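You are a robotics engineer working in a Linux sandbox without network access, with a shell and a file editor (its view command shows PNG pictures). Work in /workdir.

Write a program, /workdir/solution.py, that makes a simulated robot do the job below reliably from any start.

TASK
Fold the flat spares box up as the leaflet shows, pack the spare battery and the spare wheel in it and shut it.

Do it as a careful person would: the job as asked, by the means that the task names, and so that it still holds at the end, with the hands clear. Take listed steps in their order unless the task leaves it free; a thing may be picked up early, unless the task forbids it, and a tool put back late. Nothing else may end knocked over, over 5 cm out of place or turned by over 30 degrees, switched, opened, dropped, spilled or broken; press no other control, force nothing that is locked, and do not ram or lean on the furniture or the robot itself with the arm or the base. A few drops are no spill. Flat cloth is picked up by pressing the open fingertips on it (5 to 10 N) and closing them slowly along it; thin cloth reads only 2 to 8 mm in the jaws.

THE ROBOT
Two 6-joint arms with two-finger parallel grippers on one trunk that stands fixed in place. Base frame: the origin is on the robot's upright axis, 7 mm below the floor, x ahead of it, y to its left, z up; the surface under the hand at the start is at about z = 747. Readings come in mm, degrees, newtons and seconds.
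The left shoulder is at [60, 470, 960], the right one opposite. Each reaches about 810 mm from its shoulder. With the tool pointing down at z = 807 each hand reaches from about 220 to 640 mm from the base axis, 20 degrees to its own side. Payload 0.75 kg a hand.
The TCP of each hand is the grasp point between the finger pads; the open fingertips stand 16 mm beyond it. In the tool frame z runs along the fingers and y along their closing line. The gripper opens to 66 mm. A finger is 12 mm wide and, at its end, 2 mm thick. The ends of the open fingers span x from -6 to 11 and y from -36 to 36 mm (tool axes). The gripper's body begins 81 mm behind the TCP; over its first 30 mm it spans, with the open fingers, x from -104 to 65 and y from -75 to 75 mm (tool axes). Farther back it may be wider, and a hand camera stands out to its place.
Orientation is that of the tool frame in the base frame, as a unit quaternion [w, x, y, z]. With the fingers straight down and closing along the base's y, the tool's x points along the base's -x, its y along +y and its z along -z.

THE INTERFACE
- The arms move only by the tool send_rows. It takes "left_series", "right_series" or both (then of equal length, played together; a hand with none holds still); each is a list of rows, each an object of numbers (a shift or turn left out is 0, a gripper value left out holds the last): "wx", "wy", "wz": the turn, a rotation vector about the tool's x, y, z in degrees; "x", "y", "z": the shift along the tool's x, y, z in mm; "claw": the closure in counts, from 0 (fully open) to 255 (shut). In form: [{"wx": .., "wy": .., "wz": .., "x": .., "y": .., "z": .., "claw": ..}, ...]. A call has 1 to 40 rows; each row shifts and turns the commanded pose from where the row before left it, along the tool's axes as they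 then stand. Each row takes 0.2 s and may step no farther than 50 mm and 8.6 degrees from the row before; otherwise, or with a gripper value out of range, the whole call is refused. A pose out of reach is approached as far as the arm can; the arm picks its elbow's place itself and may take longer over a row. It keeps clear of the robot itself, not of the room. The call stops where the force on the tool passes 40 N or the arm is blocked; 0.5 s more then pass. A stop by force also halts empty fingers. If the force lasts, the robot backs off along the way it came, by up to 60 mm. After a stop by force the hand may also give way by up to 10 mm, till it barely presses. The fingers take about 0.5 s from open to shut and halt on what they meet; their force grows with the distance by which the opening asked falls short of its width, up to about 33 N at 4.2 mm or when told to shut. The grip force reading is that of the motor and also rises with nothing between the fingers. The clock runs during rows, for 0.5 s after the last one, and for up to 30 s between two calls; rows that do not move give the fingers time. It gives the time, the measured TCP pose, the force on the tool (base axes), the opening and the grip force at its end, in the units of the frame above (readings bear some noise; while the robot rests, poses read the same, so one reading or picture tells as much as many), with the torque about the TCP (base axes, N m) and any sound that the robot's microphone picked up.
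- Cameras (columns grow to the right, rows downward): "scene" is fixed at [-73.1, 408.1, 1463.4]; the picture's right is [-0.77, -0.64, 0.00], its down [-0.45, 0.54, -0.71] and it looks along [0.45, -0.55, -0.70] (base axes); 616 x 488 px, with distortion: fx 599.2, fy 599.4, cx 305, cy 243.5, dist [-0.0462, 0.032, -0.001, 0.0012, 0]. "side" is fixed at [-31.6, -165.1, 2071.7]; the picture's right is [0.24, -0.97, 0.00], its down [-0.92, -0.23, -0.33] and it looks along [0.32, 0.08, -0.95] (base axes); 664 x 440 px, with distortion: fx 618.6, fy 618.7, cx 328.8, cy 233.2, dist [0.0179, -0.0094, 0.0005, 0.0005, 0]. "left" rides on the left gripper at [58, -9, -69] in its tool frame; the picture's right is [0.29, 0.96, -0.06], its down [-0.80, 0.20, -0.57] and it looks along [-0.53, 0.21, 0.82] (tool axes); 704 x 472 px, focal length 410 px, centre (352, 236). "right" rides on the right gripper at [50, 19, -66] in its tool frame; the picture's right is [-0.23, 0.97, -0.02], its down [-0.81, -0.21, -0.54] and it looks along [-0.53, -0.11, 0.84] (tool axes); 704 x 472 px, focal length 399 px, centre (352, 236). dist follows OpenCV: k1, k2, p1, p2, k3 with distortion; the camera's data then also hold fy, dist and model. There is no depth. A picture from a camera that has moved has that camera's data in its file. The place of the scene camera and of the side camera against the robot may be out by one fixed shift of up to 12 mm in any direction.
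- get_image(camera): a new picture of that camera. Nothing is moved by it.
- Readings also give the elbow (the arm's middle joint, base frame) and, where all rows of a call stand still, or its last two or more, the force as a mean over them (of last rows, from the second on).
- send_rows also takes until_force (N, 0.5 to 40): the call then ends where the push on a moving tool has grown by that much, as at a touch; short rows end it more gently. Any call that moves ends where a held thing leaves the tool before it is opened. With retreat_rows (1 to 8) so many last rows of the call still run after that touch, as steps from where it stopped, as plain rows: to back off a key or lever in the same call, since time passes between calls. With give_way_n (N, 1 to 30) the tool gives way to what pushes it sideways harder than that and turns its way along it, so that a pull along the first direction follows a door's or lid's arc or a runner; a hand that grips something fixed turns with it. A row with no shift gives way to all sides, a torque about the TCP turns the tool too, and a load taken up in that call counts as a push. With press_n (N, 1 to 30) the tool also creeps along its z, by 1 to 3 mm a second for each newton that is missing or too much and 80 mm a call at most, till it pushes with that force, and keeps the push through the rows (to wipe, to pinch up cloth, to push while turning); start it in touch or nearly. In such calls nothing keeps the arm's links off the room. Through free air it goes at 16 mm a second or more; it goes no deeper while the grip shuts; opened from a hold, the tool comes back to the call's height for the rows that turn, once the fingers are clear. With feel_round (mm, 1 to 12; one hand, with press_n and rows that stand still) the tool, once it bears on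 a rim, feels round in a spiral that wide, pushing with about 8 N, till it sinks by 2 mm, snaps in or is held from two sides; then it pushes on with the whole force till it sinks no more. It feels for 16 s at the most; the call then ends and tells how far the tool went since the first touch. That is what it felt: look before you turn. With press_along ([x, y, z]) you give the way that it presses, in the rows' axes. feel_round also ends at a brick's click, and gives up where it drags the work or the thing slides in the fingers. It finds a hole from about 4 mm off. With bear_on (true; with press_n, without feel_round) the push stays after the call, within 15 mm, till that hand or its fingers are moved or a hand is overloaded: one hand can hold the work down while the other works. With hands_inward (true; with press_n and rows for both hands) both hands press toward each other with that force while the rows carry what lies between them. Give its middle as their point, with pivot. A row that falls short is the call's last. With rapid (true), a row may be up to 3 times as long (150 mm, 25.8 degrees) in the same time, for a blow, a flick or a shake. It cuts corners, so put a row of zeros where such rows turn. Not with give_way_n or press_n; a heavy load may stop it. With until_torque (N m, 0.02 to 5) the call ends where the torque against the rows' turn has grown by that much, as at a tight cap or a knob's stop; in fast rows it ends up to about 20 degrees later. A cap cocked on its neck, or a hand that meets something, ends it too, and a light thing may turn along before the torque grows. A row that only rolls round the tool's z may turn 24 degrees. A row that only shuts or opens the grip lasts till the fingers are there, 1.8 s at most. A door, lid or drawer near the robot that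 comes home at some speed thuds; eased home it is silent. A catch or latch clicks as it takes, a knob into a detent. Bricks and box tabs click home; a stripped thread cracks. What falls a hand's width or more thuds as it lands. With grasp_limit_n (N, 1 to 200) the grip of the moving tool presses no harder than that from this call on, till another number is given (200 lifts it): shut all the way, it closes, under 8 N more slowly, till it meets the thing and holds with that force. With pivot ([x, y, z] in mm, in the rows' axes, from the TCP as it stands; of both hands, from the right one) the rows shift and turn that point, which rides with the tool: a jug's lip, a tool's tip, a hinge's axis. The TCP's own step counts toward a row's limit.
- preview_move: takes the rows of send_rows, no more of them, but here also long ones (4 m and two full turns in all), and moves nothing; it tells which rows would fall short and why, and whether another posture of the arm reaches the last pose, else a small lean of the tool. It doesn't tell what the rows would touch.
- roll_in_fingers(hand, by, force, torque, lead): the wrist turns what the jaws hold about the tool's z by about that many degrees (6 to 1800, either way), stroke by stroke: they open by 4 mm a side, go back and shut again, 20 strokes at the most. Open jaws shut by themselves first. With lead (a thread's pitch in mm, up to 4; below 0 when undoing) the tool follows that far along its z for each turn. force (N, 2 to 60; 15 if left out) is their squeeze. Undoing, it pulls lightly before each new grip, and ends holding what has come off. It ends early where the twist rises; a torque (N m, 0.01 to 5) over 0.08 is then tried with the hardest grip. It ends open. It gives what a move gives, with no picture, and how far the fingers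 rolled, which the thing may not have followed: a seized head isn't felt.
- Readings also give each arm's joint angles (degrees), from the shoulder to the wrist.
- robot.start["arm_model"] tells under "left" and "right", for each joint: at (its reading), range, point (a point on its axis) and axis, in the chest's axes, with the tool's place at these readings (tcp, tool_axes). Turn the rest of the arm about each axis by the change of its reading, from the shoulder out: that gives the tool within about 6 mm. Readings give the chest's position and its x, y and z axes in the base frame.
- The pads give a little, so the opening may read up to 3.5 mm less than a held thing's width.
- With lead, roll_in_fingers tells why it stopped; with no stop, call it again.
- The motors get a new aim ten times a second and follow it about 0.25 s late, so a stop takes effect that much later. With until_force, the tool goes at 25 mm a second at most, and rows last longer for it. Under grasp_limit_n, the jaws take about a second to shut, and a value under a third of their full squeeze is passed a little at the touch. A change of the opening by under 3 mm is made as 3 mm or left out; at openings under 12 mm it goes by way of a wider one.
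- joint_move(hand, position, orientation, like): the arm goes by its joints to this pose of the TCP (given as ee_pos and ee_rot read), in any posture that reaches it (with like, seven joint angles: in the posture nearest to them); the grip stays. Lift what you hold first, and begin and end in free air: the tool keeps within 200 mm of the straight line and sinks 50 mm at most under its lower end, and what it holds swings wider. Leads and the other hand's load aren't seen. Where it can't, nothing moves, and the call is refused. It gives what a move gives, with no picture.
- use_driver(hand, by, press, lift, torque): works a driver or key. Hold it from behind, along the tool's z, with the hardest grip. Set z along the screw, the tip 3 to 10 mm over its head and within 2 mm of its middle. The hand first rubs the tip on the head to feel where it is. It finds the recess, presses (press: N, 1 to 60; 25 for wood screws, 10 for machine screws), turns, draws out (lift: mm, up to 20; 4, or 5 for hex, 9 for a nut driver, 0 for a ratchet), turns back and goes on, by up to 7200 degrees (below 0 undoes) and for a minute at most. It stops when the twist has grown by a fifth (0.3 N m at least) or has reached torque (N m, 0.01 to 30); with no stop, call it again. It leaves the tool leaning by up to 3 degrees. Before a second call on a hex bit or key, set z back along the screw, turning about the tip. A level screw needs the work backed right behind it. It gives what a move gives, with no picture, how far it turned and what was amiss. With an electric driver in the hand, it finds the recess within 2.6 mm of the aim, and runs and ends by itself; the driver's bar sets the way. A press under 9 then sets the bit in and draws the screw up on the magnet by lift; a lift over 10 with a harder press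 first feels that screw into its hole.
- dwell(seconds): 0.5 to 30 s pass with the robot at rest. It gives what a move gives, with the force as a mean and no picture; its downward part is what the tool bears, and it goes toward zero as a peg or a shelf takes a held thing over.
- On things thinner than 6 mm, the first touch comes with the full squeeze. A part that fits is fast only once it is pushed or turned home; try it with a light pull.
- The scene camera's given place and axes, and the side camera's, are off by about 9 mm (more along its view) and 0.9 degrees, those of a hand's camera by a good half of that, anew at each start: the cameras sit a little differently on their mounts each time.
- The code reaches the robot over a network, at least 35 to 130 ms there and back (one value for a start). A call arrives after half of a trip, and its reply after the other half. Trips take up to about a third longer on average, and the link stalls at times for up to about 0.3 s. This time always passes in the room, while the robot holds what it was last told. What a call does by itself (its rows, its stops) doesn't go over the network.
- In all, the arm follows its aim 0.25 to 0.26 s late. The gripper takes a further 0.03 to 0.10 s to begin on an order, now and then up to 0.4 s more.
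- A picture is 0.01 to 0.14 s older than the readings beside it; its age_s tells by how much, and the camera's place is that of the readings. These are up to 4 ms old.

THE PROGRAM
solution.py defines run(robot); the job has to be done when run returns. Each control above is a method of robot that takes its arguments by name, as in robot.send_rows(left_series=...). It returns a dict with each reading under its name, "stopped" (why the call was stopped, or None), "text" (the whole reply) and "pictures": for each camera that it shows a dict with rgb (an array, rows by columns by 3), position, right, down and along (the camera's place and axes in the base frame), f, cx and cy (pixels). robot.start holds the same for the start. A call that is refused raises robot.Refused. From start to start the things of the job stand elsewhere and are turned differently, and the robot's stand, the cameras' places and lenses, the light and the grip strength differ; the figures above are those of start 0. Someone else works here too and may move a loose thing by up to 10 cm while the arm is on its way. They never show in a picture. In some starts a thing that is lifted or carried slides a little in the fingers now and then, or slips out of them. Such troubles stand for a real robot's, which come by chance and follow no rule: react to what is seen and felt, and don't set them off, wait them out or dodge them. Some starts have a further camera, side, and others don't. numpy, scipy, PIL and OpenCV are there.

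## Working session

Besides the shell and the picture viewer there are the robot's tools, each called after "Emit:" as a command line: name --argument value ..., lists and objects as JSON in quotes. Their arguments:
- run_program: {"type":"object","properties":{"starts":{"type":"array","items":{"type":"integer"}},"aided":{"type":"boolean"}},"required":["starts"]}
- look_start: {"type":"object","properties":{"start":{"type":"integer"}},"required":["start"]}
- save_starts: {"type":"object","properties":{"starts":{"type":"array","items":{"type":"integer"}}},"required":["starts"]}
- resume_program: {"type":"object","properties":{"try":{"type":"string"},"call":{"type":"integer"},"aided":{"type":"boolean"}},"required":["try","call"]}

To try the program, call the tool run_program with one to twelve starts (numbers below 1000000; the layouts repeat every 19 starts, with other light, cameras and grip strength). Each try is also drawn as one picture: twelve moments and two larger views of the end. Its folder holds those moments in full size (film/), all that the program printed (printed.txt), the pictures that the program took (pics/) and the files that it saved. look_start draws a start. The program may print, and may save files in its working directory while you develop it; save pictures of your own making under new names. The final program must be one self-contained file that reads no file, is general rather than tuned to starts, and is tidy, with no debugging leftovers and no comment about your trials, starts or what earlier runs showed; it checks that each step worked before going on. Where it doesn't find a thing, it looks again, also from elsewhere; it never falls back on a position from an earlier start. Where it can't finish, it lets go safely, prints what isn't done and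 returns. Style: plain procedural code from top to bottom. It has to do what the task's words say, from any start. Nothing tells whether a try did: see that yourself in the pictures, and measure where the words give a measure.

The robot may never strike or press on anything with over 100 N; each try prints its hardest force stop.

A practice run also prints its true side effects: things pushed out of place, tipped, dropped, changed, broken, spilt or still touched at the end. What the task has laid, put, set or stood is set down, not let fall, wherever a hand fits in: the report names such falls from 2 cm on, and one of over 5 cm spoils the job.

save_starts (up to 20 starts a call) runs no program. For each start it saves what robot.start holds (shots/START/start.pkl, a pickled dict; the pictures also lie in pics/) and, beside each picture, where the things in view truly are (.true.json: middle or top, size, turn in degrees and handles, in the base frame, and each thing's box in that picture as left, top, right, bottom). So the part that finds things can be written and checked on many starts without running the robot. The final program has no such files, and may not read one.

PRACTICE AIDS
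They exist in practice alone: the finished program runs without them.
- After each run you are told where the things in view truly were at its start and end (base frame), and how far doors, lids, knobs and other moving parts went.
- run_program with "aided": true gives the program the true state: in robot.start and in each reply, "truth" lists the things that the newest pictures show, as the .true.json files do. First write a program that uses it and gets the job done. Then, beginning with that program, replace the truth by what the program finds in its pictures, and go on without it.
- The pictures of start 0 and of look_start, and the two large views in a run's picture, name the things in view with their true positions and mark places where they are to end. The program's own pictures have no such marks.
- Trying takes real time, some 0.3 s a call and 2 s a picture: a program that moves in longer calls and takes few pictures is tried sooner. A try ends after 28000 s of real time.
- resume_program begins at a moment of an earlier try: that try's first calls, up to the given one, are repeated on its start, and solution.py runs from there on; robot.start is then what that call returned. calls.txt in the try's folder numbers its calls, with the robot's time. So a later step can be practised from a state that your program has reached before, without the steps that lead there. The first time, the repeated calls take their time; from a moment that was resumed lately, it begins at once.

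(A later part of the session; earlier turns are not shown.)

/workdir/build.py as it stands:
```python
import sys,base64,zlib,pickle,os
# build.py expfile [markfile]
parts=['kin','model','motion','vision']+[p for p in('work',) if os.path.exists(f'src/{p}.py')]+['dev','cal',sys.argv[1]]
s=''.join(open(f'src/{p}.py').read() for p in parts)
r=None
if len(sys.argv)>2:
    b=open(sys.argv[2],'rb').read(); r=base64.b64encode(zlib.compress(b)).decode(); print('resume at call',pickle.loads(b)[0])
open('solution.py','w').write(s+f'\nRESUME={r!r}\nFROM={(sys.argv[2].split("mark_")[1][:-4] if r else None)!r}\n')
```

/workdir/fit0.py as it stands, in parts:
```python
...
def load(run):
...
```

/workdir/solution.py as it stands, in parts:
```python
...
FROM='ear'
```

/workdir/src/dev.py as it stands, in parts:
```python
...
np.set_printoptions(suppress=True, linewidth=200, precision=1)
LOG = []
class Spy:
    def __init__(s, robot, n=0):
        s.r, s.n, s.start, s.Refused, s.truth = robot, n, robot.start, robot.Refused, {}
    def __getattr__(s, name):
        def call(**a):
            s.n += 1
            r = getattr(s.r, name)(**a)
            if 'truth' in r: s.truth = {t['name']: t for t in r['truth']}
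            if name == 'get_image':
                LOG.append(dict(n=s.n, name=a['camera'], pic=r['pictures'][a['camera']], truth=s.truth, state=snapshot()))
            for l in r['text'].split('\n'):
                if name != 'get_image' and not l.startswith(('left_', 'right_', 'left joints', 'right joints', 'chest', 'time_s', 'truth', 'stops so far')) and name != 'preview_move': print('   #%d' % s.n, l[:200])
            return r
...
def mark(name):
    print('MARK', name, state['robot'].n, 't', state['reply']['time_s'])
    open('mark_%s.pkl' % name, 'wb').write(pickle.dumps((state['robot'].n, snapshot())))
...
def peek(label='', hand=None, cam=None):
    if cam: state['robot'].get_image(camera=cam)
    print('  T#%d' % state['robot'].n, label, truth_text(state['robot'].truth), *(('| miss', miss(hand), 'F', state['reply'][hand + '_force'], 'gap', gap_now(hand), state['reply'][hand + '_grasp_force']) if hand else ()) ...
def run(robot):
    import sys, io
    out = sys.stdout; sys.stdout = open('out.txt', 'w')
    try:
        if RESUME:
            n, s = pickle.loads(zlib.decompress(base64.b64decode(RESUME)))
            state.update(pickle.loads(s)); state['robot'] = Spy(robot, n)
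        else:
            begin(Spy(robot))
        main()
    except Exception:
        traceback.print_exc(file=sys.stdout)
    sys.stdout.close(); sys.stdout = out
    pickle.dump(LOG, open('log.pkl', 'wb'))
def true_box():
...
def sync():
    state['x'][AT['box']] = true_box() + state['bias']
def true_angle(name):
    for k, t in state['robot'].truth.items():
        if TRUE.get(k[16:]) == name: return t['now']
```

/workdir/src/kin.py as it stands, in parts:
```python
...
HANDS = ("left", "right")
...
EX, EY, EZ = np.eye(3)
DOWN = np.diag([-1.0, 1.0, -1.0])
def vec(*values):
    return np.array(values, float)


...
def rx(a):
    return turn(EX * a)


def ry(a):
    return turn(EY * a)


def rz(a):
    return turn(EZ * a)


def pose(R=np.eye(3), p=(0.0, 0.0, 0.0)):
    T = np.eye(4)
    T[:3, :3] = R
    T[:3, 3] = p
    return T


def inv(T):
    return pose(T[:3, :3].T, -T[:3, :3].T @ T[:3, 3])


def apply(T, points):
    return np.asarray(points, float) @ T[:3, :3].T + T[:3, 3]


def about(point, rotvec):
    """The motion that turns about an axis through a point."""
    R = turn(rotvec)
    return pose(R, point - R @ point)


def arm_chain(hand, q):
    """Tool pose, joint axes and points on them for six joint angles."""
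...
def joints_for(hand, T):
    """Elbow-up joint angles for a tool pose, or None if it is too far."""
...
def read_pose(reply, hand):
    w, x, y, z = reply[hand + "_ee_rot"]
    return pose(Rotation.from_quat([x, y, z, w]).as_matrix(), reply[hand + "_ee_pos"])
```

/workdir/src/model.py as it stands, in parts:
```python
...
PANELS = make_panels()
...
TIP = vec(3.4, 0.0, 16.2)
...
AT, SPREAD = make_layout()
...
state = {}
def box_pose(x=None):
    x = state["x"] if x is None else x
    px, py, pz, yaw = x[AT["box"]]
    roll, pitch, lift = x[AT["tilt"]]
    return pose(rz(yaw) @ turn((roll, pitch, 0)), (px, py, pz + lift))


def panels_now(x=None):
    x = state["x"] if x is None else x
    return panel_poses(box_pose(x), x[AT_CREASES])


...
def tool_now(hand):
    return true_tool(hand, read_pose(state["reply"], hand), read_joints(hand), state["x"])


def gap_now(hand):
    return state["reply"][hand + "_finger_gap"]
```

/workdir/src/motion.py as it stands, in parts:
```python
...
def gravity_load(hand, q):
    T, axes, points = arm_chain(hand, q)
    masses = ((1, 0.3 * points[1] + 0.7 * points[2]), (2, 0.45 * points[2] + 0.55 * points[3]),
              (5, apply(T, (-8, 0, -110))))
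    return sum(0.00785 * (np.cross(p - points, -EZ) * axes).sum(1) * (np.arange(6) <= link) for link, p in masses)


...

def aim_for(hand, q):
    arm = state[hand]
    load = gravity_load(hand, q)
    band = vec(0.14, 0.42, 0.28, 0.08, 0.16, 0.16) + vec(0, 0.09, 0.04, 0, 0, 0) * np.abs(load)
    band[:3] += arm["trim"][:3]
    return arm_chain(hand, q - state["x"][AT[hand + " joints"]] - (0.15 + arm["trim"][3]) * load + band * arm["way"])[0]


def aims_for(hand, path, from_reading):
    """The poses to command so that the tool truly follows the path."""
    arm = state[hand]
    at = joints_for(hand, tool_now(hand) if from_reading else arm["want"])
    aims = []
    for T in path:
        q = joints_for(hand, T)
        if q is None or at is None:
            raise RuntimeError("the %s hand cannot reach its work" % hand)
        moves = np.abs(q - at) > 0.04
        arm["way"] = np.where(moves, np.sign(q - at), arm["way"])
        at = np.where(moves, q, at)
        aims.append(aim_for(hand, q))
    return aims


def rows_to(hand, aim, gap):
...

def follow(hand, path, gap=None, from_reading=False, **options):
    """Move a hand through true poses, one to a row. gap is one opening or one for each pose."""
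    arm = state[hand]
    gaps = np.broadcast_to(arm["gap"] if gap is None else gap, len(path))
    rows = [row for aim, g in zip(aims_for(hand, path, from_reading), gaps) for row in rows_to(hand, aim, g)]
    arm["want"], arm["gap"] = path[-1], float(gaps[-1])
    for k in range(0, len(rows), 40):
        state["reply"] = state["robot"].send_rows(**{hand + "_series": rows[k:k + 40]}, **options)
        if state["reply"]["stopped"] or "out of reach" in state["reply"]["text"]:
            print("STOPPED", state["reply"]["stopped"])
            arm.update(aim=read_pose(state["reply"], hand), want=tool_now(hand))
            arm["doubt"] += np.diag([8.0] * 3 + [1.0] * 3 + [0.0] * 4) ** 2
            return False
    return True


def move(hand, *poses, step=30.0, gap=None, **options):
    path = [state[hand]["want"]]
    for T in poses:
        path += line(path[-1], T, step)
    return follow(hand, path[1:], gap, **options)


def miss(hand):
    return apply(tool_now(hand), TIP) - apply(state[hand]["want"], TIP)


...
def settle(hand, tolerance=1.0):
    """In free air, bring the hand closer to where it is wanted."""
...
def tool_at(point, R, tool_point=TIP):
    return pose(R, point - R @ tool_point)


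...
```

Emit:
resume_program --try "015_start10" --call 81 --aided true

```text
start 10: the program ran to its end; ended at 183 s after 0 calls; force stops 0; side effects: pit box is still touched; picture: runs/016_start10/film.png
truly, at the start (base frame, mm): flat spares box middle [390.0, -187.0, 735.0], turned 179.0 degrees; spare battery middle [449.0, 105.0, 743.0], turned -31.0 degrees; flat spares box inside top [390.0, -189.0, 737.0], turned 179.0 degrees; spare wheel middle [343.0, 54.0, 743.0], turned -85.0 degrees; flat spares box right side middle [274.0, -185.0, 735.0], turned to 0.0 degrees (shut 90.0, open 0.0); flat spares box right front ear middle [276.0, -63.0, 735.0], turned to -0.0 degrees (shut 90.0, open 0.0); flat spares box front wall middle [392.0, -66.0, 735.0], turned to -0.0 degrees (shut 90.0, open 0.0); flat spares box wall top middle [392.0, -39.0, 735.0], turned to -0.0 degrees (shut 90.0, open 0.0); flat spares box right back ear middle [272.0, -305.0, 735.0], turned to 0.0 degrees (shut 90.0, open 0.0); flat spares box back wall middle [388.0, -308.0, 735.0], turned to -0.0 degrees (shut 90.0, open 0.0); flat spares box inner wall middle [392.0, -12.0, 735.0], turned to 0.0 degrees (shut 90.0, open 0.0); flat spares box left side middle [505.0, -189.0, 735.0], turned to 0.0 degrees (shut 90.0, open 0.0); flat spares box left front ear middle [507.0, -66.0, 735.0], turned to -0.0 degrees (shut 90.0, open 0.0); flat spares box left back ear middle [503.0, -309.0, 735.0], turned to 0.0 degrees (shut 90.0, open 0.0); flat spares box right lid wing middle [280.0, -425.0, 735.0], turned to 0.0 degrees (shut 90.0, open 0.0); flat spares box lid middle [386.0, -423.0, 735.0], turned to 0.0 degrees (shut 90.0, open 0.0)
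truly, at the end (base frame, mm): flat spares box middle [392.0, -189.0, 735.0], turned 180.0 degrees; spare battery middle [449.0, 105.0, 743.0], turned -31.0 degrees; flat spares box inside top [392.0, -190.0, 737.0], turned 180.0 degrees; spare wheel middle [343.0, 54.0, 743.0], turned -85.0 degrees; flat spares box right back ear middle [276.0, -282.0, 762.0], turned to 88.7 degrees (shut 90.0, open 0.0); flat spares box front wall middle [393.0, -68.0, 736.0], turned to 0.0 degrees (shut 90.0, open 0.0); flat spares box wall top middle [393.0, -41.0, 736.0], turned to -0.0 degrees (shut 90.0, open 0.0); flat spares box right front ear middle [277.0, -65.0, 736.0], turned to 0.0 degrees (shut 90.0, open 0.0); flat spares box right side middle [276.0, -188.0, 735.0], turned to 0.0 degrees (shut 90.0, open 0.0); flat spares box inner wall middle [393.0, -14.0, 736.0], turned to -0.0 degrees (shut 90.0, open 0.0); flat spares box back wall middle [391.0, -309.0, 736.0], turned to 0.0 degrees (shut 90.0, open 0.0); flat spares box left front ear middle [508.0, -67.0, 736.0], turned to 0.0 degrees (shut 90.0, open 0.0); flat spares box right lid wing middle [284.0, -427.0, 736.0], turned to -0.0 degrees (shut 90.0, open 0.0); flat spares box left side middle [508.0, -190.0, 735.0], turned to -0.0 degrees (shut 90.0, open 0.0); flat spares box lid middle [390.0, -425.0, 736.0], turned to -0.0 degrees (shut 90.0, open 0.0); flat spares box left back ear middle [506.0, -310.0, 736.0], turned to 0.0 degrees (shut 90.0, open 0.0)
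truly, parts that move: flat spares box right side turns from 90 (shut) to 0 (open) degrees: 0 at the start, -0.1 to 0.4 on the way, 0 at the end; flat spares box right front ear turns from 90 (shut) to 0 (open) degrees: -0 at the start, -0 to -0 on the way, 0 at the end; flat spares box front wall turns from 90 (shut) to 0 (open) degrees: -0 at the start, -0 to -0 on the way, 0 at the end; flat spares box wall top turns from 90 (shut) to 0 (open) degrees: -0 at the start, -0 to -0 on the way, -0 at the end; flat spares box right back ear turns from 90 (shut) to 0 (open) degrees: 0 at the start, 0 to 166.8 on the way, 88.7 at the end; flat spares box back wall turns from 90 (shut) to 0 (open) degrees: -0 at the start, -0 to -0 on the way, 0 at the end; flat spares box inner wall turns from 90 (shut) to 0 (open) degrees: 0 at the start, 0 to 0 on the way, -0 at the end; flat spares box left side turns from 90 (shut) to 0 (open) degrees: 0 at the start, 0 to 0 on the way, -0 at the end
solution.py:662: RuntimeWarning: Mean of empty slice.
  p, q = (P - P.mean(0)) @ (1, 1j), (Q - Q.mean(0)) @ (1, 1j)
  ret = ret.dtype.type(ret / rcount)
```

```bash
cd /workdir && cat $(ls -d runs/* | tail -1)/out.txt ; ls $(ls -d runs/* | tail -1)/pics
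```

```text
Traceback (most recent call last):
  File "solution.py", line 650, in run
    main()
    ~~~~^^
  File "solution.py", line 695, in main
    sync(); B = box_pose(); RB = B[:3, :3]
    ~~~~^^
  File "solution.py", line 666, in sync
    state['x'][AT['box']] = true_box() + state['bias']
                            ~~~~~~~~^^
  File "solution.py", line 662, in true_box
    p, q = (P - P.mean(0)) @ (1, 1j), (Q - Q.mean(0)) @ (1, 1j)
           ~~~~~~~~~~~~~~~~^~~~~~~~~
ValueError: matmul: Input operand 1 has a mismatch in its core dimension 0, with gufunc signature (n?,k),(k,m?)->(n?,m?) (size 2 is different from 0)
108_right.json
108_right.png
```

```bash
cd /workdir && sed -i "s/robot, n, robot.start, robot.Refused, {}/robot, n, robot.start, robot.Refused, {t['name']: t for t in robot.start.get('truth', [])}/" src/dev.py && python3 build.py exp8 runs/015_start10/mark_ear.pkl
```

```text
resume at call 81
```

Emit:
resume_program --try "015_start10" --call 81 --aided true

```text
start 10: the program ran to its end; ended at 215 s after 22 calls; force stops 0; side effects: pit box is still touched; picture: runs/017_start10/film.png
truly, at the start (base frame, mm): flat spares box middle [390.0, -187.0, 735.0], turned 179.0 degrees; spare battery middle [449.0, 105.0, 743.0], turned -31.0 degrees; flat spares box inside top [390.0, -189.0, 737.0], turned 179.0 degrees; spare wheel middle [343.0, 54.0, 743.0], turned -85.0 degrees; flat spares box right side middle [274.0, -185.0, 735.0], turned to 0.0 degrees (shut 90.0, open 0.0); flat spares box right front ear middle [276.0, -63.0, 735.0], turned to -0.0 degrees (shut 90.0, open 0.0); flat spares box front wall middle [392.0, -66.0, 735.0], turned to -0.0 degrees (shut 90.0, open 0.0); flat spares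 box wall top middle [392.0, -39.0, 735.0], turned to -0.0 degrees (shut 90.0, open 0.0); flat spares box right back ear middle [272.0, -305.0, 735.0], turned to 0.0 degrees (shut 90.0, open 0.0); flat spares box back wall middle [388.0, -308.0, 735.0], turned to -0.0 degrees (shut 90.0, open 0.0); flat spares box inner wall middle [392.0, -12.0, 735.0], turned to 0.0 degrees (shut 90.0, open 0.0); flat spares box left side middle [505.0, -189.0, 735.0], turned to 0.0 degrees (shut 90.0, open 0.0); flat spares box left front ear middle [507.0, -66.0, 735.0], turned to -0.0 degrees (shut 90.0, open 0.0); flat spares box left back ear middle [503.0, -309.0, 735.0], turned to 0.0 degrees (shut 90.0, open 0.0); flat spares box right lid wing middle [280.0, -425.0, 735.0], turned to 0.0 degrees (shut 90.0, open 0.0); flat spares box lid middle [386.0, -423.0, 735.0], turned to 0.0 degrees (shut 90.0, open 0.0)
truly, at the end (base frame, mm): flat spares box middle [398.0, -199.0, 735.0], turned 177.0 degrees; spare battery middle [449.0, 105.0, 743.0], turned -31.0 degrees; flat spares box inside top [398.0, -201.0, 737.0], turned 177.0 degrees; spare wheel middle [343.0, 54.0, 743.0], turned -85.0 degrees; flat spares box right side middle [283.0, -192.0, 736.0], turned to 0.4 degrees (shut 90.0, open 0.0); flat spares box right front ear middle [290.0, -70.0, 736.0], turned to 0.8 degrees (shut 90.0, open 0.0); flat spares box front wall middle [405.0, -78.0, 736.0], turned to 0.1 degrees (shut 90.0, open 0.0); flat spares box wall top middle [407.0, -51.0, 736.0], turned to -0.0 degrees (shut 90.0, open 0.0); flat spares box inner wall middle [408.0, -24.0, 736.0], turned to -0.0 degrees (shut 90.0, open 0.0); flat spares box right back ear middle [278.0, -287.0, 763.0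], turned to 86.3 degrees (shut 90.0, open 0.0); flat spares box back wall middle [391.0, -319.0, 735.0], turned to 0.0 degrees (shut 90.0, open 0.0); flat spares box right lid wing middle [279.0, -432.0, 736.0], turned to 0.0 degrees (shut 90.0, open 0.0); flat spares box lid middle [385.0, -435.0, 735.0], turned to -0.0 degrees (shut 90.0, open 0.0); flat spares box left side middle [514.0, -206.0, 736.0], turned to 0.2 degrees (shut 90.0, open 0.0); flat spares box left front ear middle [521.0, -83.0, 736.0], turned to 1.0 degrees (shut 90.0, open 0.0); flat spares box lid flap middle [378.0, -546.0, 736.0], turned to 0.2 degrees (shut 90.0, open 0.0)
truly, parts that move: flat spares box right side turns from 90 (shut) to 0 (open) degrees: 0 at the start, -2.3 to 0.4 on the way, 0.4 at the end; flat spares box right front ear turns from 90 (shut) to 0 (open) degrees: -0 at the start, -0 to 0.8 on the way, 0.8 at the end; flat spares box front wall turns from 90 (shut) to 0 (open) degrees: -0 at the start, -0 to 0.4 on the way, 0.1 at the end; flat spares box wall top turns from 90 (shut) to 0 (open) degrees: -0 at the start, -0 to -0 on the way, -0 at the end; flat spares box right back ear turns from 90 (shut) to 0 (open) degrees: 0 at the start, 0 to 89.3 on the way, 86.3 at the end; flat spares box back wall turns from 90 (shut) to 0 (open) degrees: -0 at the start, -2 to -0 on the way, 0 at the end; flat spares box inner wall turns from 90 (shut) to 0 (open) degrees: 0 at the start, 0 to 0 on the way, -0 at the end; flat spares box left side turns from 90 (shut) to 0 (open) degrees: 0 at the start, 0 to 0.2 on the way, 0.2 at the end
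```

```bash
cd /workdir && cat $(ls -d runs/* | tail -1)/out.txt ; ls $(ls -d runs/* | tail -1)/pics
```

```text
  T#84 left up box [391.0, -188.0, 736.0] 0.0 tilt 0 near back ear 88.7 | miss [-1.6 -0.5 -4.1] F [8.8, -15.6, -6.9] gap 66.0 0.0
  T#85 grip box [390.0, -189.0, 736.0] 0.0 tilt 0 near back ear 89.3 | miss [-1.1 -0.3 -1.6] F [-1.0, -1.2, 2.9] gap 2.0 20.9
  T#87 lift box [390.0, -190.0, 751.0] -1.0 tilt 4 near back ear 86.2, near side -2.0, back -2.0 | miss [-1.3 -0.4 -3. ] F [-0.8, -1.7, -8.6] gap 2.0 21.3
[('', 751.0, None), ('', 743.0, None), ('', 743.0, None), ('right back ear', 786.0, 86.2), ('front wall', 743.0, 0.3), ('wall top', 741.0, -0.0), ('right front ear', 745.0, 0.0), ('right side', 753.0, -2.0), ('inner wall', 740.0, -0.0), ('back wall', 757.0, -2.0), ('right lid wing', 763.0, -0.0), ('left front ear', 739.0, 0.1), ('left side', 747.0, 0.0), ('lid', 759.0, -1.0), ('left back ear', 755.0, 0.0)]
  T#91 straddle box [390.0, -190.0, 751.0] -1.0 tilt 4 near back ear 86.3, near side -2.0, back -2.0 | miss [ 0.1 -0.6 -0.6] F [6.2, -15.9, -6.5] gap 66.0 0.0
  T#93 shut box [395.0, -195.0, 751.0] -3.0 tilt 4 near back ear 86.3, near side -2.3, back -2.0 | miss [-2.5 -0.8  0.3] F [-5.6, 13.3, 3.7] gap 48.7 0.8
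  T#94 let go box [398.0, -197.0, 736.0] -3.0 tilt 0 near back ear 86.3 | miss [-0.6  0.6 -0.8] F [-3.5, 8.2, 3.3] gap 10.6 0.1
  T#95 away box [398.0, -197.0, 736.0] -3.0 tilt 0 near back ear 86.3 | miss [-0.7  0.6 -0.8] F [-4.5, 11.2, 3.7] gap 0.0 7.7
MARK held 95 t 204.2
  T#96 down 15 box [398.0, -197.0, 736.0] -3.0 tilt 0 near back ear 86.3 | miss [-0.3  1.   1.8] F [-7.7, 15.2, 3.3] gap 0.0 7.4
  T#97 down 10 box [398.0, -197.0, 736.0] -3.0 tilt 0 near back ear 86.3 | miss [ 0.3 -0.6  2.9] F [-6.0, 15.2, 3.4] gap 0.0 7.1
  T#98 down 5 box [398.0, -197.0, 736.0] -3.0 tilt 0 near back ear 86.3 | miss [ 0.9 -0.6  2.9] F [-0.8, 2.5, 2.6] gap 0.0 7.6
  T#99 down 0 box [398.0, -197.0, 736.0] -3.0 tilt 0 near back ear 86.3 | miss [ 0.9 -0.6  3.3] F [-5.4, 14.4, 6.1] gap 0.0 7.2
  T#100 down -6 box [398.0, -198.0, 735.0] -3.0 tilt 0 near back ear 86.3 | miss [ 1.8 -2.4  9.2] F [-6.5, 14.3, 8.6] gap 0.0 7.4
  T#101 tilt -5 box [398.0, -199.0, 735.0] -3.0 tilt 0 near back ear 86.3 | miss [ 1.9 -3.5  9.2] F [-6.2, 13.3, 7.0] gap 0.0 7.7
  T#102 tilt 0 box [398.0, -199.0, 735.0] -3.0 tilt 0 near back ear 86.3 | miss [ 1.9 -3.5  9.4] F [-6.4, 13.6, 5.9] gap 0.0 7.0
  T#103 tilt 10 box [398.0, -199.0, 735.0] -3.0 tilt 0 near back ear 86.3 | miss [ 1.9 -3.   9.4] F [-8.7, 15.1, 7.3] gap 0.0 7.0
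Traceback (most recent call last):
  File "solution.py", line 650, in run
    main()
    ~~~~^^
  File "solution.py", line 718, in main
    move(L, atL(-80, -6, t, gap_now(L)), step=3); peek('tilt %d' % t, L)
    ~~~~^^^^^^^^^^^^^^^^^^^^^^^^^^^^^^^^^^^^^^^^
  File "solution.py", line 338, in move
    return follow(hand, path[1:], gap, **options)
  File "solution.py", line 322, in follow
    rows = [row for aim, g in zip(aims_for(hand, path, from_reading), gaps) for row in rows_to(hand, aim, g)]
                                  ~~~~~~~~^^^^^^^^^^^^^^^^^^^^^^^^^^
  File "solution.py", line 296, in aims_for
    raise RuntimeError("the %s hand cannot reach its work" % hand)
RuntimeError: the left hand cannot reach its work
109_right.json
109_right.png
116_right.json
116_right.png
122_left.json
122_left.png
```

```bash
cd /workdir && cat > src/exp8.py <<'E'
def main():
    sync(); B = box_pose(); RB = B[:3, :3]
    h = 'right'; L = 'left'
    def at(y, z, tilt, x=-111):
        return tool_at(apply(B, (x, y, z)), RB @ rx(-tilt) @ DOWN, TIP - EY * 33)
    def arc(a, r, x=-111):
        a = np.radians(a); return at(-93 - r * np.cos(a) - 1.5 * np.sin(a), 1.5 + r * np.sin(a) - 1.5 * np.cos(a), -5, x)
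    def show(l, n='near back ear'): print(l, true_angle(n), state['reply'][h + '_force'], state['reply'][h + '_torque'], miss(h), state['robot'].truth['flat spares box']['centre'], state['robot'].truth['flat spares box']['tilt'])
    for r in (45, 25):
        move(h, arc(75, r), step=8)
        last = 75
        for top in (120, 140, 160):
            move(h, *[arc(a, r) for a in range(last + 5, top + 1, 5)], step=8); show('r %d fold %d' % (r, top)); last = top
        move(h, *[arc(a, r) for a in range(160, 74, -5)], step=8); show('back')
    G = tool_at(apply(B, (-128, -93.5, 32)), RB @ DOWN)
    move(h, pose(p=(0, 0, 60)) @ state[h]['want'], pose(p=(0, 0, 50)) @ G, G, step=15); settle(h)
    RL = RB @ rx(-30) @ rz(90) @ DOWN
    move(L, pose(p=(0, 0, 25)) @ state[L]['want'], step=5)
    move(L, tool_at(apply(B, (-80, 20, 12)), RL), gap=5); settle(L)
    move(L, tool_at(apply(B, (-80, 24, -12)), RL), step=4); peek('hold', L)
    follow(h, [G] * 5, gap=0, grasp_limit_n=20); peek('grip', h)
    for a in (4, 8, 12, 16, 22, 28, 35, 45):
        move(h, about(apply(B, (-91.5, 0, 1.5)), RB[:, 1] * a) @ G, step=4); show('pull %d' % a, 'near side')
    peek('', L, 'right')
E
python3 build.py exp8 runs/015_start10/mark_ear.pkl
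```

```text
resume at call 81
```

Emit:
resume_program --try "015_start10" --call 81 --aided true

```text
start 10: the program ran to its end; ended at 227 s after 28 calls; force stops 0; side effects: pit box is still touched; pit box right back ear is still touched; picture: runs/018_start10/film.png
truly, at the start (base frame, mm): flat spares box middle [390.0, -187.0, 735.0], turned 179.0 degrees; spare battery middle [449.0, 105.0, 743.0], turned -31.0 degrees; flat spares box inside top [390.0, -189.0, 737.0], turned 179.0 degrees; spare wheel middle [343.0, 54.0, 743.0], turned -85.0 degrees; flat spares box right side middle [274.0, -185.0, 735.0], turned to 0.0 degrees (shut 90.0, open 0.0); flat spares box right front ear middle [276.0, -63.0, 735.0], turned to -0.0 degrees (shut 90.0, open 0.0); flat spares box front wall middle [392.0, -66.0, 735.0], turned to -0.0 degrees (shut 90.0, open 0.0); flat spares box wall top middle [392.0, -39.0, 735.0], turned to -0.0 degrees (shut 90.0, open 0.0); flat spares box right back ear middle [272.0, -305.0, 735.0], turned to 0.0 degrees (shut 90.0, open 0.0); flat spares box back wall middle [388.0, -308.0, 735.0], turned to -0.0 degrees (shut 90.0, open 0.0); flat spares box inner wall middle [392.0, -12.0, 735.0], turned to 0.0 degrees (shut 90.0, open 0.0); flat spares box left side middle [505.0, -189.0, 735.0], turned to 0.0 degrees (shut 90.0, open 0.0); flat spares box left front ear middle [507.0, -66.0, 735.0], turned to -0.0 degrees (shut 90.0, open 0.0); flat spares box left back ear middle [503.0, -309.0, 735.0], turned to 0.0 degrees (shut 90.0, open 0.0); flat spares box right lid wing middle [280.0, -425.0, 735.0], turned to 0.0 degrees (shut 90.0, open 0.0); flat spares box lid middle [386.0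, -423.0, 735.0], turned to 0.0 degrees (shut 90.0, open 0.0)
truly, at the end (base frame, mm): flat spares box middle [394.0, -192.0, 735.0], turned 180.0 degrees; spare battery middle [449.0, 105.0, 743.0], turned -31.0 degrees; flat spares box inside top [394.0, -193.0, 737.0], turned 180.0 degrees; spare wheel middle [343.0, 54.0, 743.0], turned -85.0 degrees; flat spares box right back ear middle [302.0, -284.0, 772.0], turned to 91.8 degrees (shut 90.0, open 0.0); flat spares box right side middle [284.0, -191.0, 751.0], turned to 40.8 degrees (shut 90.0, open 0.0); flat spares box right front ear middle [285.0, -69.0, 751.0], turned to 0.0 degrees (shut 90.0, open 0.0); flat spares box back wall middle [394.0, -312.0, 735.0], turned to 0.0 degrees (shut 90.0, open 0.0); flat spares box front wall middle [394.0, -71.0, 736.0], turned to 0.0 degrees (shut 90.0, open 0.0); flat spares box wall top middle [394.0, -43.0, 736.0], turned to -0.0 degrees (shut 90.0, open 0.0); flat spares box right lid wing middle [288.0, -431.0, 736.0], turned to 0.0 degrees (shut 90.0, open 0.0); flat spares box inner wall middle [394.0, -17.0, 736.0], turned to -0.0 degrees (shut 90.0, open 0.0); flat spares box lid middle [394.0, -428.0, 736.0], turned to -0.0 degrees (shut 90.0, open 0.0); flat spares box left side middle [510.0, -192.0, 736.0], turned to 0.0 degrees (shut 90.0, open 0.0); flat spares box left back ear middle [509.0, -312.0, 736.0], turned to 0.0 degrees (shut 90.0, open 0.0); flat spares box left front ear middle [510.0, -69.0, 736.0], turned to 0.0 degrees (shut 90.0, open 0.0)
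truly, parts that move: flat spares box right side turns from 90 (shut) to 0 (open) degrees: 0 at the start, 0 to 40.8 on the way, 40.8 at the end; flat spares box right front ear turns from 90 (shut) to 0 (open) degrees: -0 at the start, -0 to -0 on the way, 0 at the end; flat spares box front wall turns from 90 (shut) to 0 (open) degrees: -0 at the start, -0 to -0 on the way, 0 at the end; flat spares box wall top turns from 90 (shut) to 0 (open) degrees: -0 at the start, -0 to -0 on the way, -0 at the end; flat spares box right back ear turns from 90 (shut) to 0 (open) degrees: 0 at the start, 0 to 159.9 on the way, 91.8 at the end; flat spares box back wall turns from 90 (shut) to 0 (open) degrees: -0 at the start, -0 to -0 on the way, 0 at the end; flat spares box inner wall turns from 90 (shut) to 0 (open) degrees: 0 at the start, 0 to 0 on the way, -0 at the end; flat spares box left side turns from 90 (shut) to 0 (open) degrees: 0 at the start, 0 to 0 on the way, 0 at the end
```

```bash
cd /workdir && cat $(ls -d runs/* | tail -1)/out.txt ; ls $(ls -d runs/* | tail -1)/pics
```

```text
r 45 fold 120 119.5 [-4.1, -5.5, 2.4] [-0.14, 0.14, 0.07] [-0.3 -0.1  0.4] [392.0, -189.0, 735.0] 0
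r 45 fold 140 140.6 [-4.5, -6.7, 3.8] [-0.19, 0.19, 0.02] [ 0.3  0.1 -0.7] [392.0, -189.0, 735.0] 0
r 45 fold 160 159.9 [-4.2, -5.3, 4.1] [-0.21, 0.17, 0.09] [-1.  -1.1 -0.3] [392.0, -189.0, 735.0] 0
back 90.2 [6.8, 6.4, -4.6] [-0.18, 0.25, 0.05] [ 0.1 -0.4 -1.4] [392.0, -189.0, 735.0] 0
r 25 fold 120 115.9 [-5.3, -6.8, 3.2] [0.21, -0.21, -0.02] [ 0.1 -1.7 -0. ] [392.0, -189.0, 735.0] 0
r 25 fold 140 136.3 [-4.4, -6.2, 3.4] [-0.23, 0.21, -0.03] [-0.4 -2.1  0.1] [392.0, -189.0, 735.0] 0
r 25 fold 160 158.6 [-4.9, -6.3, 5.0] [-0.23, 0.18, 0.06] [-0.6 -1.9  0.1] [392.0, -189.0, 735.0] 0
back 90.7 [6.8, 4.7, -4.4] [-0.13, 0.19, 0.07] [ 0.3 -0.3 -2.1] [392.0, -189.0, 735.0] 0
  T#99 hold box [394.0, -192.0, 735.0] 0.0 tilt 0 near back ear 90.6 | miss [ 1.9 -6.5 17.4] F [4.8, -8.9, 13.7] gap 4.4 0.4
  T#100 grip box [394.0, -192.0, 735.0] 0.0 tilt 0 near back ear 92.1 | miss [-0.  -1.5 -0.4] F [1.2, -0.7, 7.4] gap 2.2 20.7
pull 4 3.9 [-8.3, -6.7, 5.3] [0.04, -0.33, 0.09] [-0.1 -2.  -0.3] [394.0, -192.0, 735.0] 0
pull 8 7.6 [-6.9, -7.0, 5.2] [-0.01, -0.43, 0.08] [-0.3 -1.8 -0.3] [394.0, -192.0, 735.0] 0
pull 12 10.3 [-8.5, -6.2, 4.2] [-0.02, -0.44, 0.04] [-1.1 -1.9 -0.7] [394.0, -192.0, 735.0] 0
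pull 16 13.3 [-11.7, -6.6, 4.6] [-0.02, -0.37, 0.05] [-1.4 -1.9 -1. ] [394.0, -192.0, 735.0] 0
pull 22 17.8 [-11.4, -6.8, 5.4] [-0.05, -0.4, 0.05] [-2.9 -1.5 -1.1] [394.0, -192.0, 735.0] 0
pull 28 24.0 [-13.5, -7.4, 5.5] [-0.04, -0.29, 0.11] [-2.6 -1.7 -0.6] [394.0, -192.0, 735.0] 0
pull 35 30.7 [-13.7, -7.3, 8.1] [-0.06, -0.29, 0.09] [-2.5 -1.6 -0.3] [394.0, -192.0, 735.0] 0
pull 45 40.7 [-14.1, -7.0, 10.6] [-0.12, -0.21, 0.12] [-2.2 -1.7  0.9] [394.0, -192.0, 735.0] 0
  T#109  box [394.0, -192.0, 735.0] 0.0 tilt 0 near back ear 91.8, near side 40.8 | miss [ 2.4 -6.9 17.7] F [4.1, -7.4, 11.1] gap 4.4 0.1
109_right.json
109_right.png
140_right.json
140_right.png
```

```bash
cd /workdir && cat > src/exp8.py <<'E'
def main():
    sync(); B = box_pose(); RB = B[:3, :3]
    h = 'right'; L = 'left'
    def show(l, n='near side'): print(l, true_angle(n), state['reply'][h + '_force'], state['reply'][h + '_torque'], miss(h), true_box(), state['robot'].truth['flat spares box']['tilt'])
    RL = RB @ rx(-30) @ rz(90) @ DOWN
    if FROM == 'ear':
        G = tool_at(apply(B, (-128, -93.5, 32)), RB @ DOWN)
        move(h, pose(p=(0, 0, 60)) @ state[h]['want'], pose(p=(0, 0, 50)) @ G, G, step=15); settle(h)
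        move(L, pose(p=(0, 0, 25)) @ state[L]['want'], step=5)
        move(L, tool_at(apply(B, (-70, 40, 12)), RL), gap=5); settle(L)
        move(L, tool_at(apply(B, (-70, 46, -14)), RL), step=4); peek('hold', L)
        follow(h, [G] * 5, gap=0, grasp_limit_n=20); peek('grip', h)
        move(h, *[about(apply(B, (-91.5, 0, 1.5)), RB[:, 1] * a) @ G for a in range(5, 46, 5)], step=4); show('pull')
        follow(h, [state[h]['want']] * 3, gap=30); show('let go')
        move(h, pose(p=(30, 0, 80)) @ G); peek('', h, 'right')
        mark('side')
    sync(); B = box_pose(); RB = B[:3, :3]
    def at(x, z, tilt):
        R = RB @ ry(tilt) @ rx(20) @ rz(90) @ DOWN
        return tool_at(apply(B, (x, -40, z)), R, TIP + EY * 33 * np.sign(R[:, 1] @ -RB[:, 0]))
    def arc(a, r=41):
        t = np.interp(a, (0, 90, 170), (0, 0, -12)); a = np.radians(a); return at(-91.5 - r * np.cos(a) - 1.5 * np.sin(a), 1.5 + r * np.sin(a) - 1.5 * np.cos(a), t)
    move(h, at(-143, 60, 0), at(-143, 5, 0), gap=66, step=15); settle(h)
    last = 5
    for top in (20, 30, 40, 50, 60, 70, 80, 90, 100):
        move(h, *[arc(a) for a in range(last, top + 1, 5)], step=8); show('fold %d' % top); last = top
    move(h, *[arc(a) for a in range(100, 39, -5)], step=8); show('back')
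    mark('up')
    move(L, pose(p=(0, 0, 30)) @ state[L]['want'], step=5)
    sync(); B = box_pose(); RB = B[:3, :3]
    move(L, tool_at(apply(B, (-22, 30, 12)), RL), gap=5); settle(L)
    move(L, tool_at(apply(B, (-22, 36, -14)), RL), step=4); peek('hold', L)
    sync(); B = box_pose(); RB = B[:3, :3]
    last = 40
    for top in (80, 100, 120, 140, 160, 170):
        move(h, *[arc(a) for a in range(last, top + 1, 5)], step=8); show('fold %d' % top); last = top
    move(h, *[arc(a) for a in range(170, 69, -5)], step=8); show('back')
    peek('', L, 'right'); mark('creased')
E
python3 build.py exp8 runs/015_start10/mark_ear.pkl
```

```text
resume at call 81
```

Emit:
resume_program --try "015_start10" --call 81 --aided true

```text
start 10: the program ran to its end; ended at 246 s after 37 calls; force stops 0; side effects: the hand isn't clear of pit box; picture: runs/019_start10/film.png
truly, at the start (base frame, mm): flat spares box middle [390.0, -187.0, 735.0], turned 179.0 degrees; spare battery middle [449.0, 105.0, 743.0], turned -31.0 degrees; flat spares box inside top [390.0, -189.0, 737.0], turned 179.0 degrees; spare wheel middle [343.0, 54.0, 743.0], turned -85.0 degrees; flat spares box right side middle [274.0, -185.0, 735.0], turned to 0.0 degrees (shut 90.0, open 0.0); flat spares box right front ear middle [276.0, -63.0, 735.0], turned to -0.0 degrees (shut 90.0, open 0.0); flat spares box front wall middle [392.0, -66.0, 735.0], turned to -0.0 degrees (shut 90.0, open 0.0); flat spares box wall top middle [392.0, -39.0, 735.0], turned to -0.0 degrees (shut 90.0, open 0.0); flat spares box right back ear middle [272.0, -305.0, 735.0], turned to 0.0 degrees (shut 90.0, open 0.0); flat spares box back wall middle [388.0, -308.0, 735.0], turned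 to -0.0 degrees (shut 90.0, open 0.0); flat spares box inner wall middle [392.0, -12.0, 735.0], turned to 0.0 degrees (shut 90.0, open 0.0); flat spares box left side middle [505.0, -189.0, 735.0], turned to 0.0 degrees (shut 90.0, open 0.0); flat spares box left front ear middle [507.0, -66.0, 735.0], turned to -0.0 degrees (shut 90.0, open 0.0); flat spares box left back ear middle [503.0, -309.0, 735.0], turned to 0.0 degrees (shut 90.0, open 0.0); flat spares box right lid wing middle [280.0, -425.0, 735.0], turned to 0.0 degrees (shut 90.0, open 0.0); flat spares box lid middle [386.0, -423.0, 735.0], turned to 0.0 degrees (shut 90.0, open 0.0)
truly, at the end (base frame, mm): flat spares box middle [397.0, -183.0, 736.0], turned -177.0 degrees; spare battery middle [449.0, 105.0, 743.0], turned -31.0 degrees; flat spares box inside top [397.0, -184.0, 737.0], turned -177.0 degrees; spare wheel middle [343.0, 54.0, 743.0], turned -85.0 degrees; flat spares box right back ear middle [295.0, -281.0, 768.0], turned to 88.7 degrees (shut 90.0, open 0.0); flat spares box right side middle [282.0, -188.0, 743.0], turned to 17.5 degrees (shut 90.0, open 0.0); flat spares box front wall middle [391.0, -62.0, 736.0], turned to 0.0 degrees (shut 90.0, open 0.0); flat spares box wall top middle [390.0, -35.0, 736.0], turned to -0.0 degrees (shut 90.0, open 0.0); flat spares box right front ear middle [277.0, -66.0, 743.0], turned to 0.0 degrees (shut 90.0, open 0.0); flat spares box back wall middle [403.0, -303.0, 736.0], turned to -0.0 degrees (shut 90.0, open 0.0); flat spares box inner wall middle [388.0, -8.0, 736.0], turned to -0.0 degrees (shut 90.0, open 0.0); flat spares box left side middle [512.0, -177.0, 736.0], turned to 0.0 degrees (shut 90.0, open 0.0); flat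 spares box left front ear middle [506.0, -55.0, 736.0], turned to 0.0 degrees (shut 90.0, open 0.0); flat spares box right lid wing middle [302.0, -427.0, 736.0], turned to 0.0 degrees (shut 90.0, open 0.0); flat spares box left back ear middle [518.0, -297.0, 736.0], turned to 0.0 degrees (shut 90.0, open 0.0); flat spares box lid middle [408.0, -419.0, 735.0], turned to 0.0 degrees (shut 90.0, open 0.0)
truly, parts that move: flat spares box right side turns from 90 (shut) to 0 (open) degrees: 0 at the start, 0 to 43 on the way, 17.5 at the end; flat spares box right front ear turns from 90 (shut) to 0 (open) degrees: -0 at the start, -0 to -0 on the way, 0 at the end; flat spares box front wall turns from 90 (shut) to 0 (open) degrees: -0 at the start, -0 to -0 on the way, 0 at the end; flat spares box wall top turns from 90 (shut) to 0 (open) degrees: -0 at the start, -0 to -0 on the way, -0 at the end; flat spares box right back ear turns from 90 (shut) to 0 (open) degrees: 0 at the start, 0 to 91.6 on the way, 88.7 at the end; flat spares box back wall turns from 90 (shut) to 0 (open) degrees: -0 at the start, -0 to -0 on the way, -0 at the end; flat spares box inner wall turns from 90 (shut) to 0 (open) degrees: 0 at the start, 0 to 0 on the way, -0 at the end; flat spares box left side turns from 90 (shut) to 0 (open) degrees: 0 at the start, 0 to 0 on the way, 0 at the end
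```

```bash
cd /workdir && cat $(ls -d runs/* | tail -1)/out.txt ; ls $(ls -d runs/* | tail -1)/pics
```

```text
  T#90 hold box [393.0, -191.0, 735.0] 0.0 tilt 0 near back ear 88.7 | miss [ 2.  -8.8 19.6] F [-0.5, 1.2, 14.3] gap 4.3 0.0
  T#91 grip box [393.0, -191.0, 735.0] 0.0 tilt 0 near back ear 91.6 | miss [-0.5 -0.8 -0.7] F [1.3, 1.4, 5.1] gap 2.2 21.2
pull 43.0 [-11.2, -4.8, 7.1] [0.02, -0.35, 0.08] [-1.6 -1.8  0.7] [ 393.4 -191.6    0.    -0.3] 0
let go 16.5 [-5.2, -2.6, 4.3] [-0.11, 0.26, 0.12] [-0.2 -2.2 -0.1] [ 393.4 -191.6    0.    -0.3] 0
  T#95  box [393.0, -192.0, 735.0] 0.0 tilt 0 near side 16.5, near back ear 88.7 | miss [-0.3  0.1 -1.2] F [7.9, 5.1, -1.8] gap 30.0 0.2
MARK side 95 t 205.8
fold 20 23.1 [-4.1, -0.2, -7.0] [0.0, -0.25, -0.13] [-3.9 -0.9 -1.9] [ 394.6 -191.2    0.     0.3] 0
fold 30 26.8 [-5.3, 0.1, -8.2] [-0.03, -0.24, -0.12] [-5.3 -1.  -3.6] [ 394.6 -191.2    0.     0.3] 0
fold 40 31.7 [-5.6, -0.6, -9.1] [-0.04, -0.26, -0.07] [-5.8 -1.  -4.3] [ 395.6 -190.4    0.     0.9] 0
fold 50 19.3 [-2.7, -0.1, -6.8] [0.01, -0.13, -0.07] [-4.3 -0.4 -3.6] [ 399.  -187.6    0.     2.9] 0
fold 60 17.5 [-2.1, -0.8, -5.4] [0.02, -0.24, -0.09] [-1.1  0.2 -0.9] [ 399.  -187.6    0.     2.9] 0
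fold 70 17.5 [-3.3, -0.4, -5.7] [0.02, -0.24, -0.13] [-0.8  0.8 -0.3] [ 399.  -187.6    0.     2.9] 0
fold 80 17.5 [-8.1, -3.5, 2.5] [0.05, -0.22, -0.15] [-2.   0.7 -0.9] [ 399.  -187.6    0.     2.9] 0
fold 90 17.5 [-6.9, -5.0, 1.8] [0.08, -0.2, -0.12] [-1.6 -0.2 -1.2] [ 399.  -187.6    0.     2.9] 0
fold 100 17.5 [-2.4, -1.2, 3.2] [-0.07, 0.25, 0.13] [-0.7  0.6 -1.1] [ 399.  -187.6    0.     2.9] 0
back 17.5 [2.6, 0.2, 3.4] [-0.04, 0.26, 0.13] [-1.1  1.1 -0.6] [ 399.  -187.6    0.     2.9] 0
MARK up 107 t 226.4
   #109 left hand out of reach, approached as far as the arm can: row 2 (row 2: joint 2 at its end (1 is at the shoulder); short by 16.0 mm and 0.0 degrees)
STOPPED None
   #110 left hand out of reach, approached as far as the arm can: row 3 (row 3: joint 2 at its end (1 is at the shoulder); short by 4.0 mm and 0.0 degrees)
STOPPED None
  T#110 hold box [397.0, -183.0, 736.0] 3.0 tilt 0 near back ear 88.7, near side 17.5 | miss [0. 0. 0.] F [-5.1, 6.4, 3.7] gap 4.3 0.0
fold 80 17.5 [-8.2, -4.2, 1.9] [0.06, -0.23, -0.14] [-2.   1.6  0.2] [ 396.6 -182.6    0.     2.7] 0
fold 100 17.5 [-6.8, -4.4, 3.4] [-0.02, 0.27, 0.0] [-2.6  0.6 -0.5] [ 396.6 -182.6    0.     2.7] 0
fold 120 17.5 [-5.6, -3.3, 4.1] [-0.03, 0.21, 0.15] [-1.6  0.6  1. ] [ 396.6 -182.6    0.     2.7] 0
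fold 140 17.5 [1.9, -0.7, 2.3] [0.04, 0.25, 0.07] [-1.3  0.1 -1.2] [ 396.6 -182.6    0.     2.7] 0
fold 160 17.5 [3.0, 1.2, 2.5] [0.01, 0.23, 0.13] [-2.6  1.4 -0.8] [ 396.6 -182.6    0.     2.7] 0
fold 170 17.5 [2.9, 1.3, 3.2] [-0.02, 0.24, 0.12] [-2.7  0.3 -0.5] [ 396.6 -182.6    0.     2.7] 0
back 17.5 [8.0, 4.4, -4.7] [-0.03, 0.22, 0.15] [-2.3  0.1 -0. ] [ 396.6 -182.6    0.     2.7] 0
  T#118  box [397.0, -183.0, 736.0] 3.0 tilt 0 near back ear 88.7, near side 17.5 | miss [-0.   0.1 -0. ] F [-5.9, 6.4, 3.9] gap 4.3 0.0
MARK creased 118 t 245.9
109_right.json
109_right.png
125_right.json
125_right.png
151_right.json
151_right.png
```

```bash
cd /workdir && python3 - <<'E'
import pickle,glob,numpy as np
exec(open('src/kin.py').read()); exec(open('src/model.py').read()); exec(open('src/motion.py').read())
np.set_printoptions(suppress=True,linewidth=200,precision=2)
D=[]
for f in glob.glob('runs/*/log.pkl'):
    for e in pickle.load(open(f,'rb')):
        if not isinstance(e,dict) or 'state' not in e: continue
        s=pickle.loads(e['state']); r=s['reply']
        for h in HANDS:
            if 'left_ee_pos' not in r or 'aim' not in s[h]: continue
            T=read_pose(r,h); q=joints_for(h,T); qa=joints_for(h,s[h]['aim'])
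            if q is None or qa is None or q[4]<20: continue
            _,ax,pt=arm_chain(h,q); F=np.array(r[h+'_force']); M=np.array(r[h+'_torque'])
            tau=((np.cross(T[:3,3]-pt,F)/1000+M)*ax).sum(1)
            D.append((q-qa,tau,gravity_load(h,q),int(f.split('start')[1].split('/')[0])))
for st in (10,4,21):
  E,Tq,G=[np.array([d[k] for d in D if d[3]==st]) for k in range(3)]
  print(st,len(E))
  for j in range(6):
    A=np.c_[Tq[:,j],G[:,j]]; c=np.linalg.lstsq(A,E[:,j],rcond=None)[0]
    print(j,c.round(3).tolist(),'res',np.std(E[:,j]-A@c).round(3),'median |tau|',np.median(np.abs(Tq[:,j])).round(2))
E
```

```text
10 80
0 [-0.846, 0.0] res 9.458 median |tau| 0.26
1 [0.448, 0.179] res 2.937 median |tau| 0.58
2 [0.062, -0.023] res 2.572 median |tau| 2.71
3 [-0.172, -1.322] res 0.326 median |tau| 0.15
4 [0.174, -2.155] res 3.672 median |tau| 1.48
5 [26.308, 628.162] res 29.205 median |tau| 0.02
4 0Traceback (most recent call last):
  File "<stdin>", line 20, in <module>
IndexError: too many indices for array: array is 1-dimensional, but 2 were indexed
```

```bash
cd /workdir && python3 - <<'E'
s=open('src/motion.py').read()
s=s.replace('''def aim_for(hand, q):
    arm = state[hand]
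    load = gravity_load(hand, q)
''','''def aim_for(hand, q, push):
    arm = state[hand]
    T, axes, points = arm_chain(hand, q)
    load = gravity_load(hand, q) - (np.cross(apply(T, TIP) - points, push) * axes).sum(1) / 1000
''')
s=s.replace('def aims_for(hand, path, from_reading):','def aims_for(hand, path, pushes, from_reading):')
s=s.replace('''    for T in path:
        q = joints_for(hand, T)
        if q is None or''','''    for T, push in zip(path, pushes):
        q = joints_for(hand, T)
        if q is None or''')
s=s.replace('aims.append(aim_for(hand, q))','aims.append(aim_for(hand, q, push))')
s=s.replace('def follow(hand, path, gap=None, from_reading=False, **options):','def follow(hand, path, gap=None, push=(0, 0, 0), from_reading=False, **options):')
s=s.replace('''    rows = [row for aim, g in zip(aims_for(hand, path, from_reading), gaps) for row in rows_to(hand, aim, g)]
''','''    aims = aims_for(hand, path, np.broadcast_to(push, (len(path), 3)), from_reading)
    rows = [row for aim, g in zip(aims, gaps) for row in rows_to(hand, aim, g)]
''')
s=s.replace('''            arm.update(aim=read_pose(state["reply"], hand), want=tool_now(hand))
            arm["doubt"] += np.diag([8.0] * 3 + [1.0] * 3 + [0.0] * 4) ** 2
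''','''            for each in HANDS if state["reply"]["stopped"] else [hand]:
                state[each].update(aim=read_pose(state["reply"], each), want=tool_now(each))
                state[each]["doubt"] += np.diag([8.0] * 3 + [1.0] * 3 + [0.0] * 4) ** 2
''')
open('src/motion.py','w').write(s)
s=open('src/dev.py').read()
s=s.replace("LOG = []","LOG = []; MOVES = []")
s=s.replace("            for l in r['text']","            if name == 'send_rows':\n                MOVES.extend((h, state[h]['aim'], state[h]['want'], read_pose(r, h), np.delete(r[h + '_joint angles'], 2), r[h + '_force'], r[h + '_torque'], s.n) for h in HANDS if h + '_series' in a and len(a[h + '_series']) < 40)\n            for l in r['text']")
s=s.replace("    pickle.dump(LOG, open('log.pkl', 'wb'))","    pickle.dump(LOG, open('log.pkl', 'wb')); pickle.dump(MOVES, open('moves.pkl', 'wb'))")
open('src/dev.py','w').write(s)
E
cat > src/exp9.py <<'E'
def crease_frame(name, along=0.0):
    parent, point, out, _ = PANELS[name]
    v = np.cross(EZ, -out)
    return panels_now()[parent] @ pose(np.c_[-out, v, EZ], point + v * along)
def pinch_pose(C, a, z, tilt, gap, lean, flip):
    R = ry(tilt) @ rx(lean) @ rz(90 * flip) @ DOWN
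    return C @ tool_at(vec(a, 0, z), R, TIP - EY * flip * gap / 2 + EX * 5 * np.clip(-R[2, 0] * 20, -1, 1))
def main():
    h = 'right'; name = 'near side'; C = crease_frame(name, -20); flip = 1; N = -EZ * 17
    state['robot'].get_image(camera='scene'); state['bias'] = state['x'][AT['box']] - true_box()
    def P(a, z, t, g): return pinch_pose(C, a, z, t, g, 0, flip)
    def show(l):
        T = inv(C) @ tool_now(h); g = gap_now(h)
        print('#%d' % state['robot'].n, l, true_angle(name), 'A', apply(T, TIP - EY * flip * g / 2), 'B', apply(T, TIP + EY * flip * g / 2), 'gap', g, state['reply'][h + '_grasp_force'], state['reply'][h + '_force'], true_box())
    def sweep(a, t0, t1, g0, g1, gap=None, n=None, **o):
        n = n or int(max(abs(t1 - t0) / 5, abs(g1 - g0) / 3.1, 1))
        ts, gs = np.linspace(t0, t1, n + 1)[1:], np.linspace(g0, g1, n + 1)[1:]
        return follow(h, [P(a, 1.5, t, g) for t, g in zip(ts, gs)], gs if gap is None else gap, N, **o)
    move(h, P(12, 8, -2.2, 66)); settle(h, .6)
    move(h, P(12, 1.5, -2.2, 66), step=3); sweep(12, -2.2, -2.2, 66, 66); show('down')
    sweep(12, -2.2, -2.2, 66, 58, 0, grasp_limit_n=14); show('shut')
    sweep(12, -2.2, 25, 58, 57, 0, grasp_limit_n=17); show('25')
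    sweep(12, 25, 45, 57, 54, 0); show('45')
    if gap_now(h) < 48: return
    sweep(12, 45, 25, 54, 57, 0); show('25')
    sweep(12, 25, 20, 57, 66); show('open')
    sweep(12, 20, 2, 66, 66); show('back'); mark('one')
    sweep(12, 2, 2, 66, 52, grasp_limit_n=12); show('shut')
    for t, g in ((15, 49), (30, 45), (45, 41)):
        sweep(12, t - 15, t, gap_now(h), gap_now(h) - 3, 0); show('tilt %d' % t)
    sweep(12, 45, 20, gap_now(h), 66); sweep(12, 20, 0, 66, 66); show('open'); mark('two')
    sweep(12, 0, 0, 66, 44, grasp_limit_n=16); show('shut')
    for t in (10, 20, 30, 40, 50):
        g = gap_now(h); sweep(12, t - 10, t, g, max(g - 8, 5)); show('tilt %d' % t)
    sweep(12, 50, 0, gap_now(h), 50); show('open'); mark('three')
E
python3 build.py exp9 runs/006_start10/mark_cal.pkl
```

```text
resume at call 45
```

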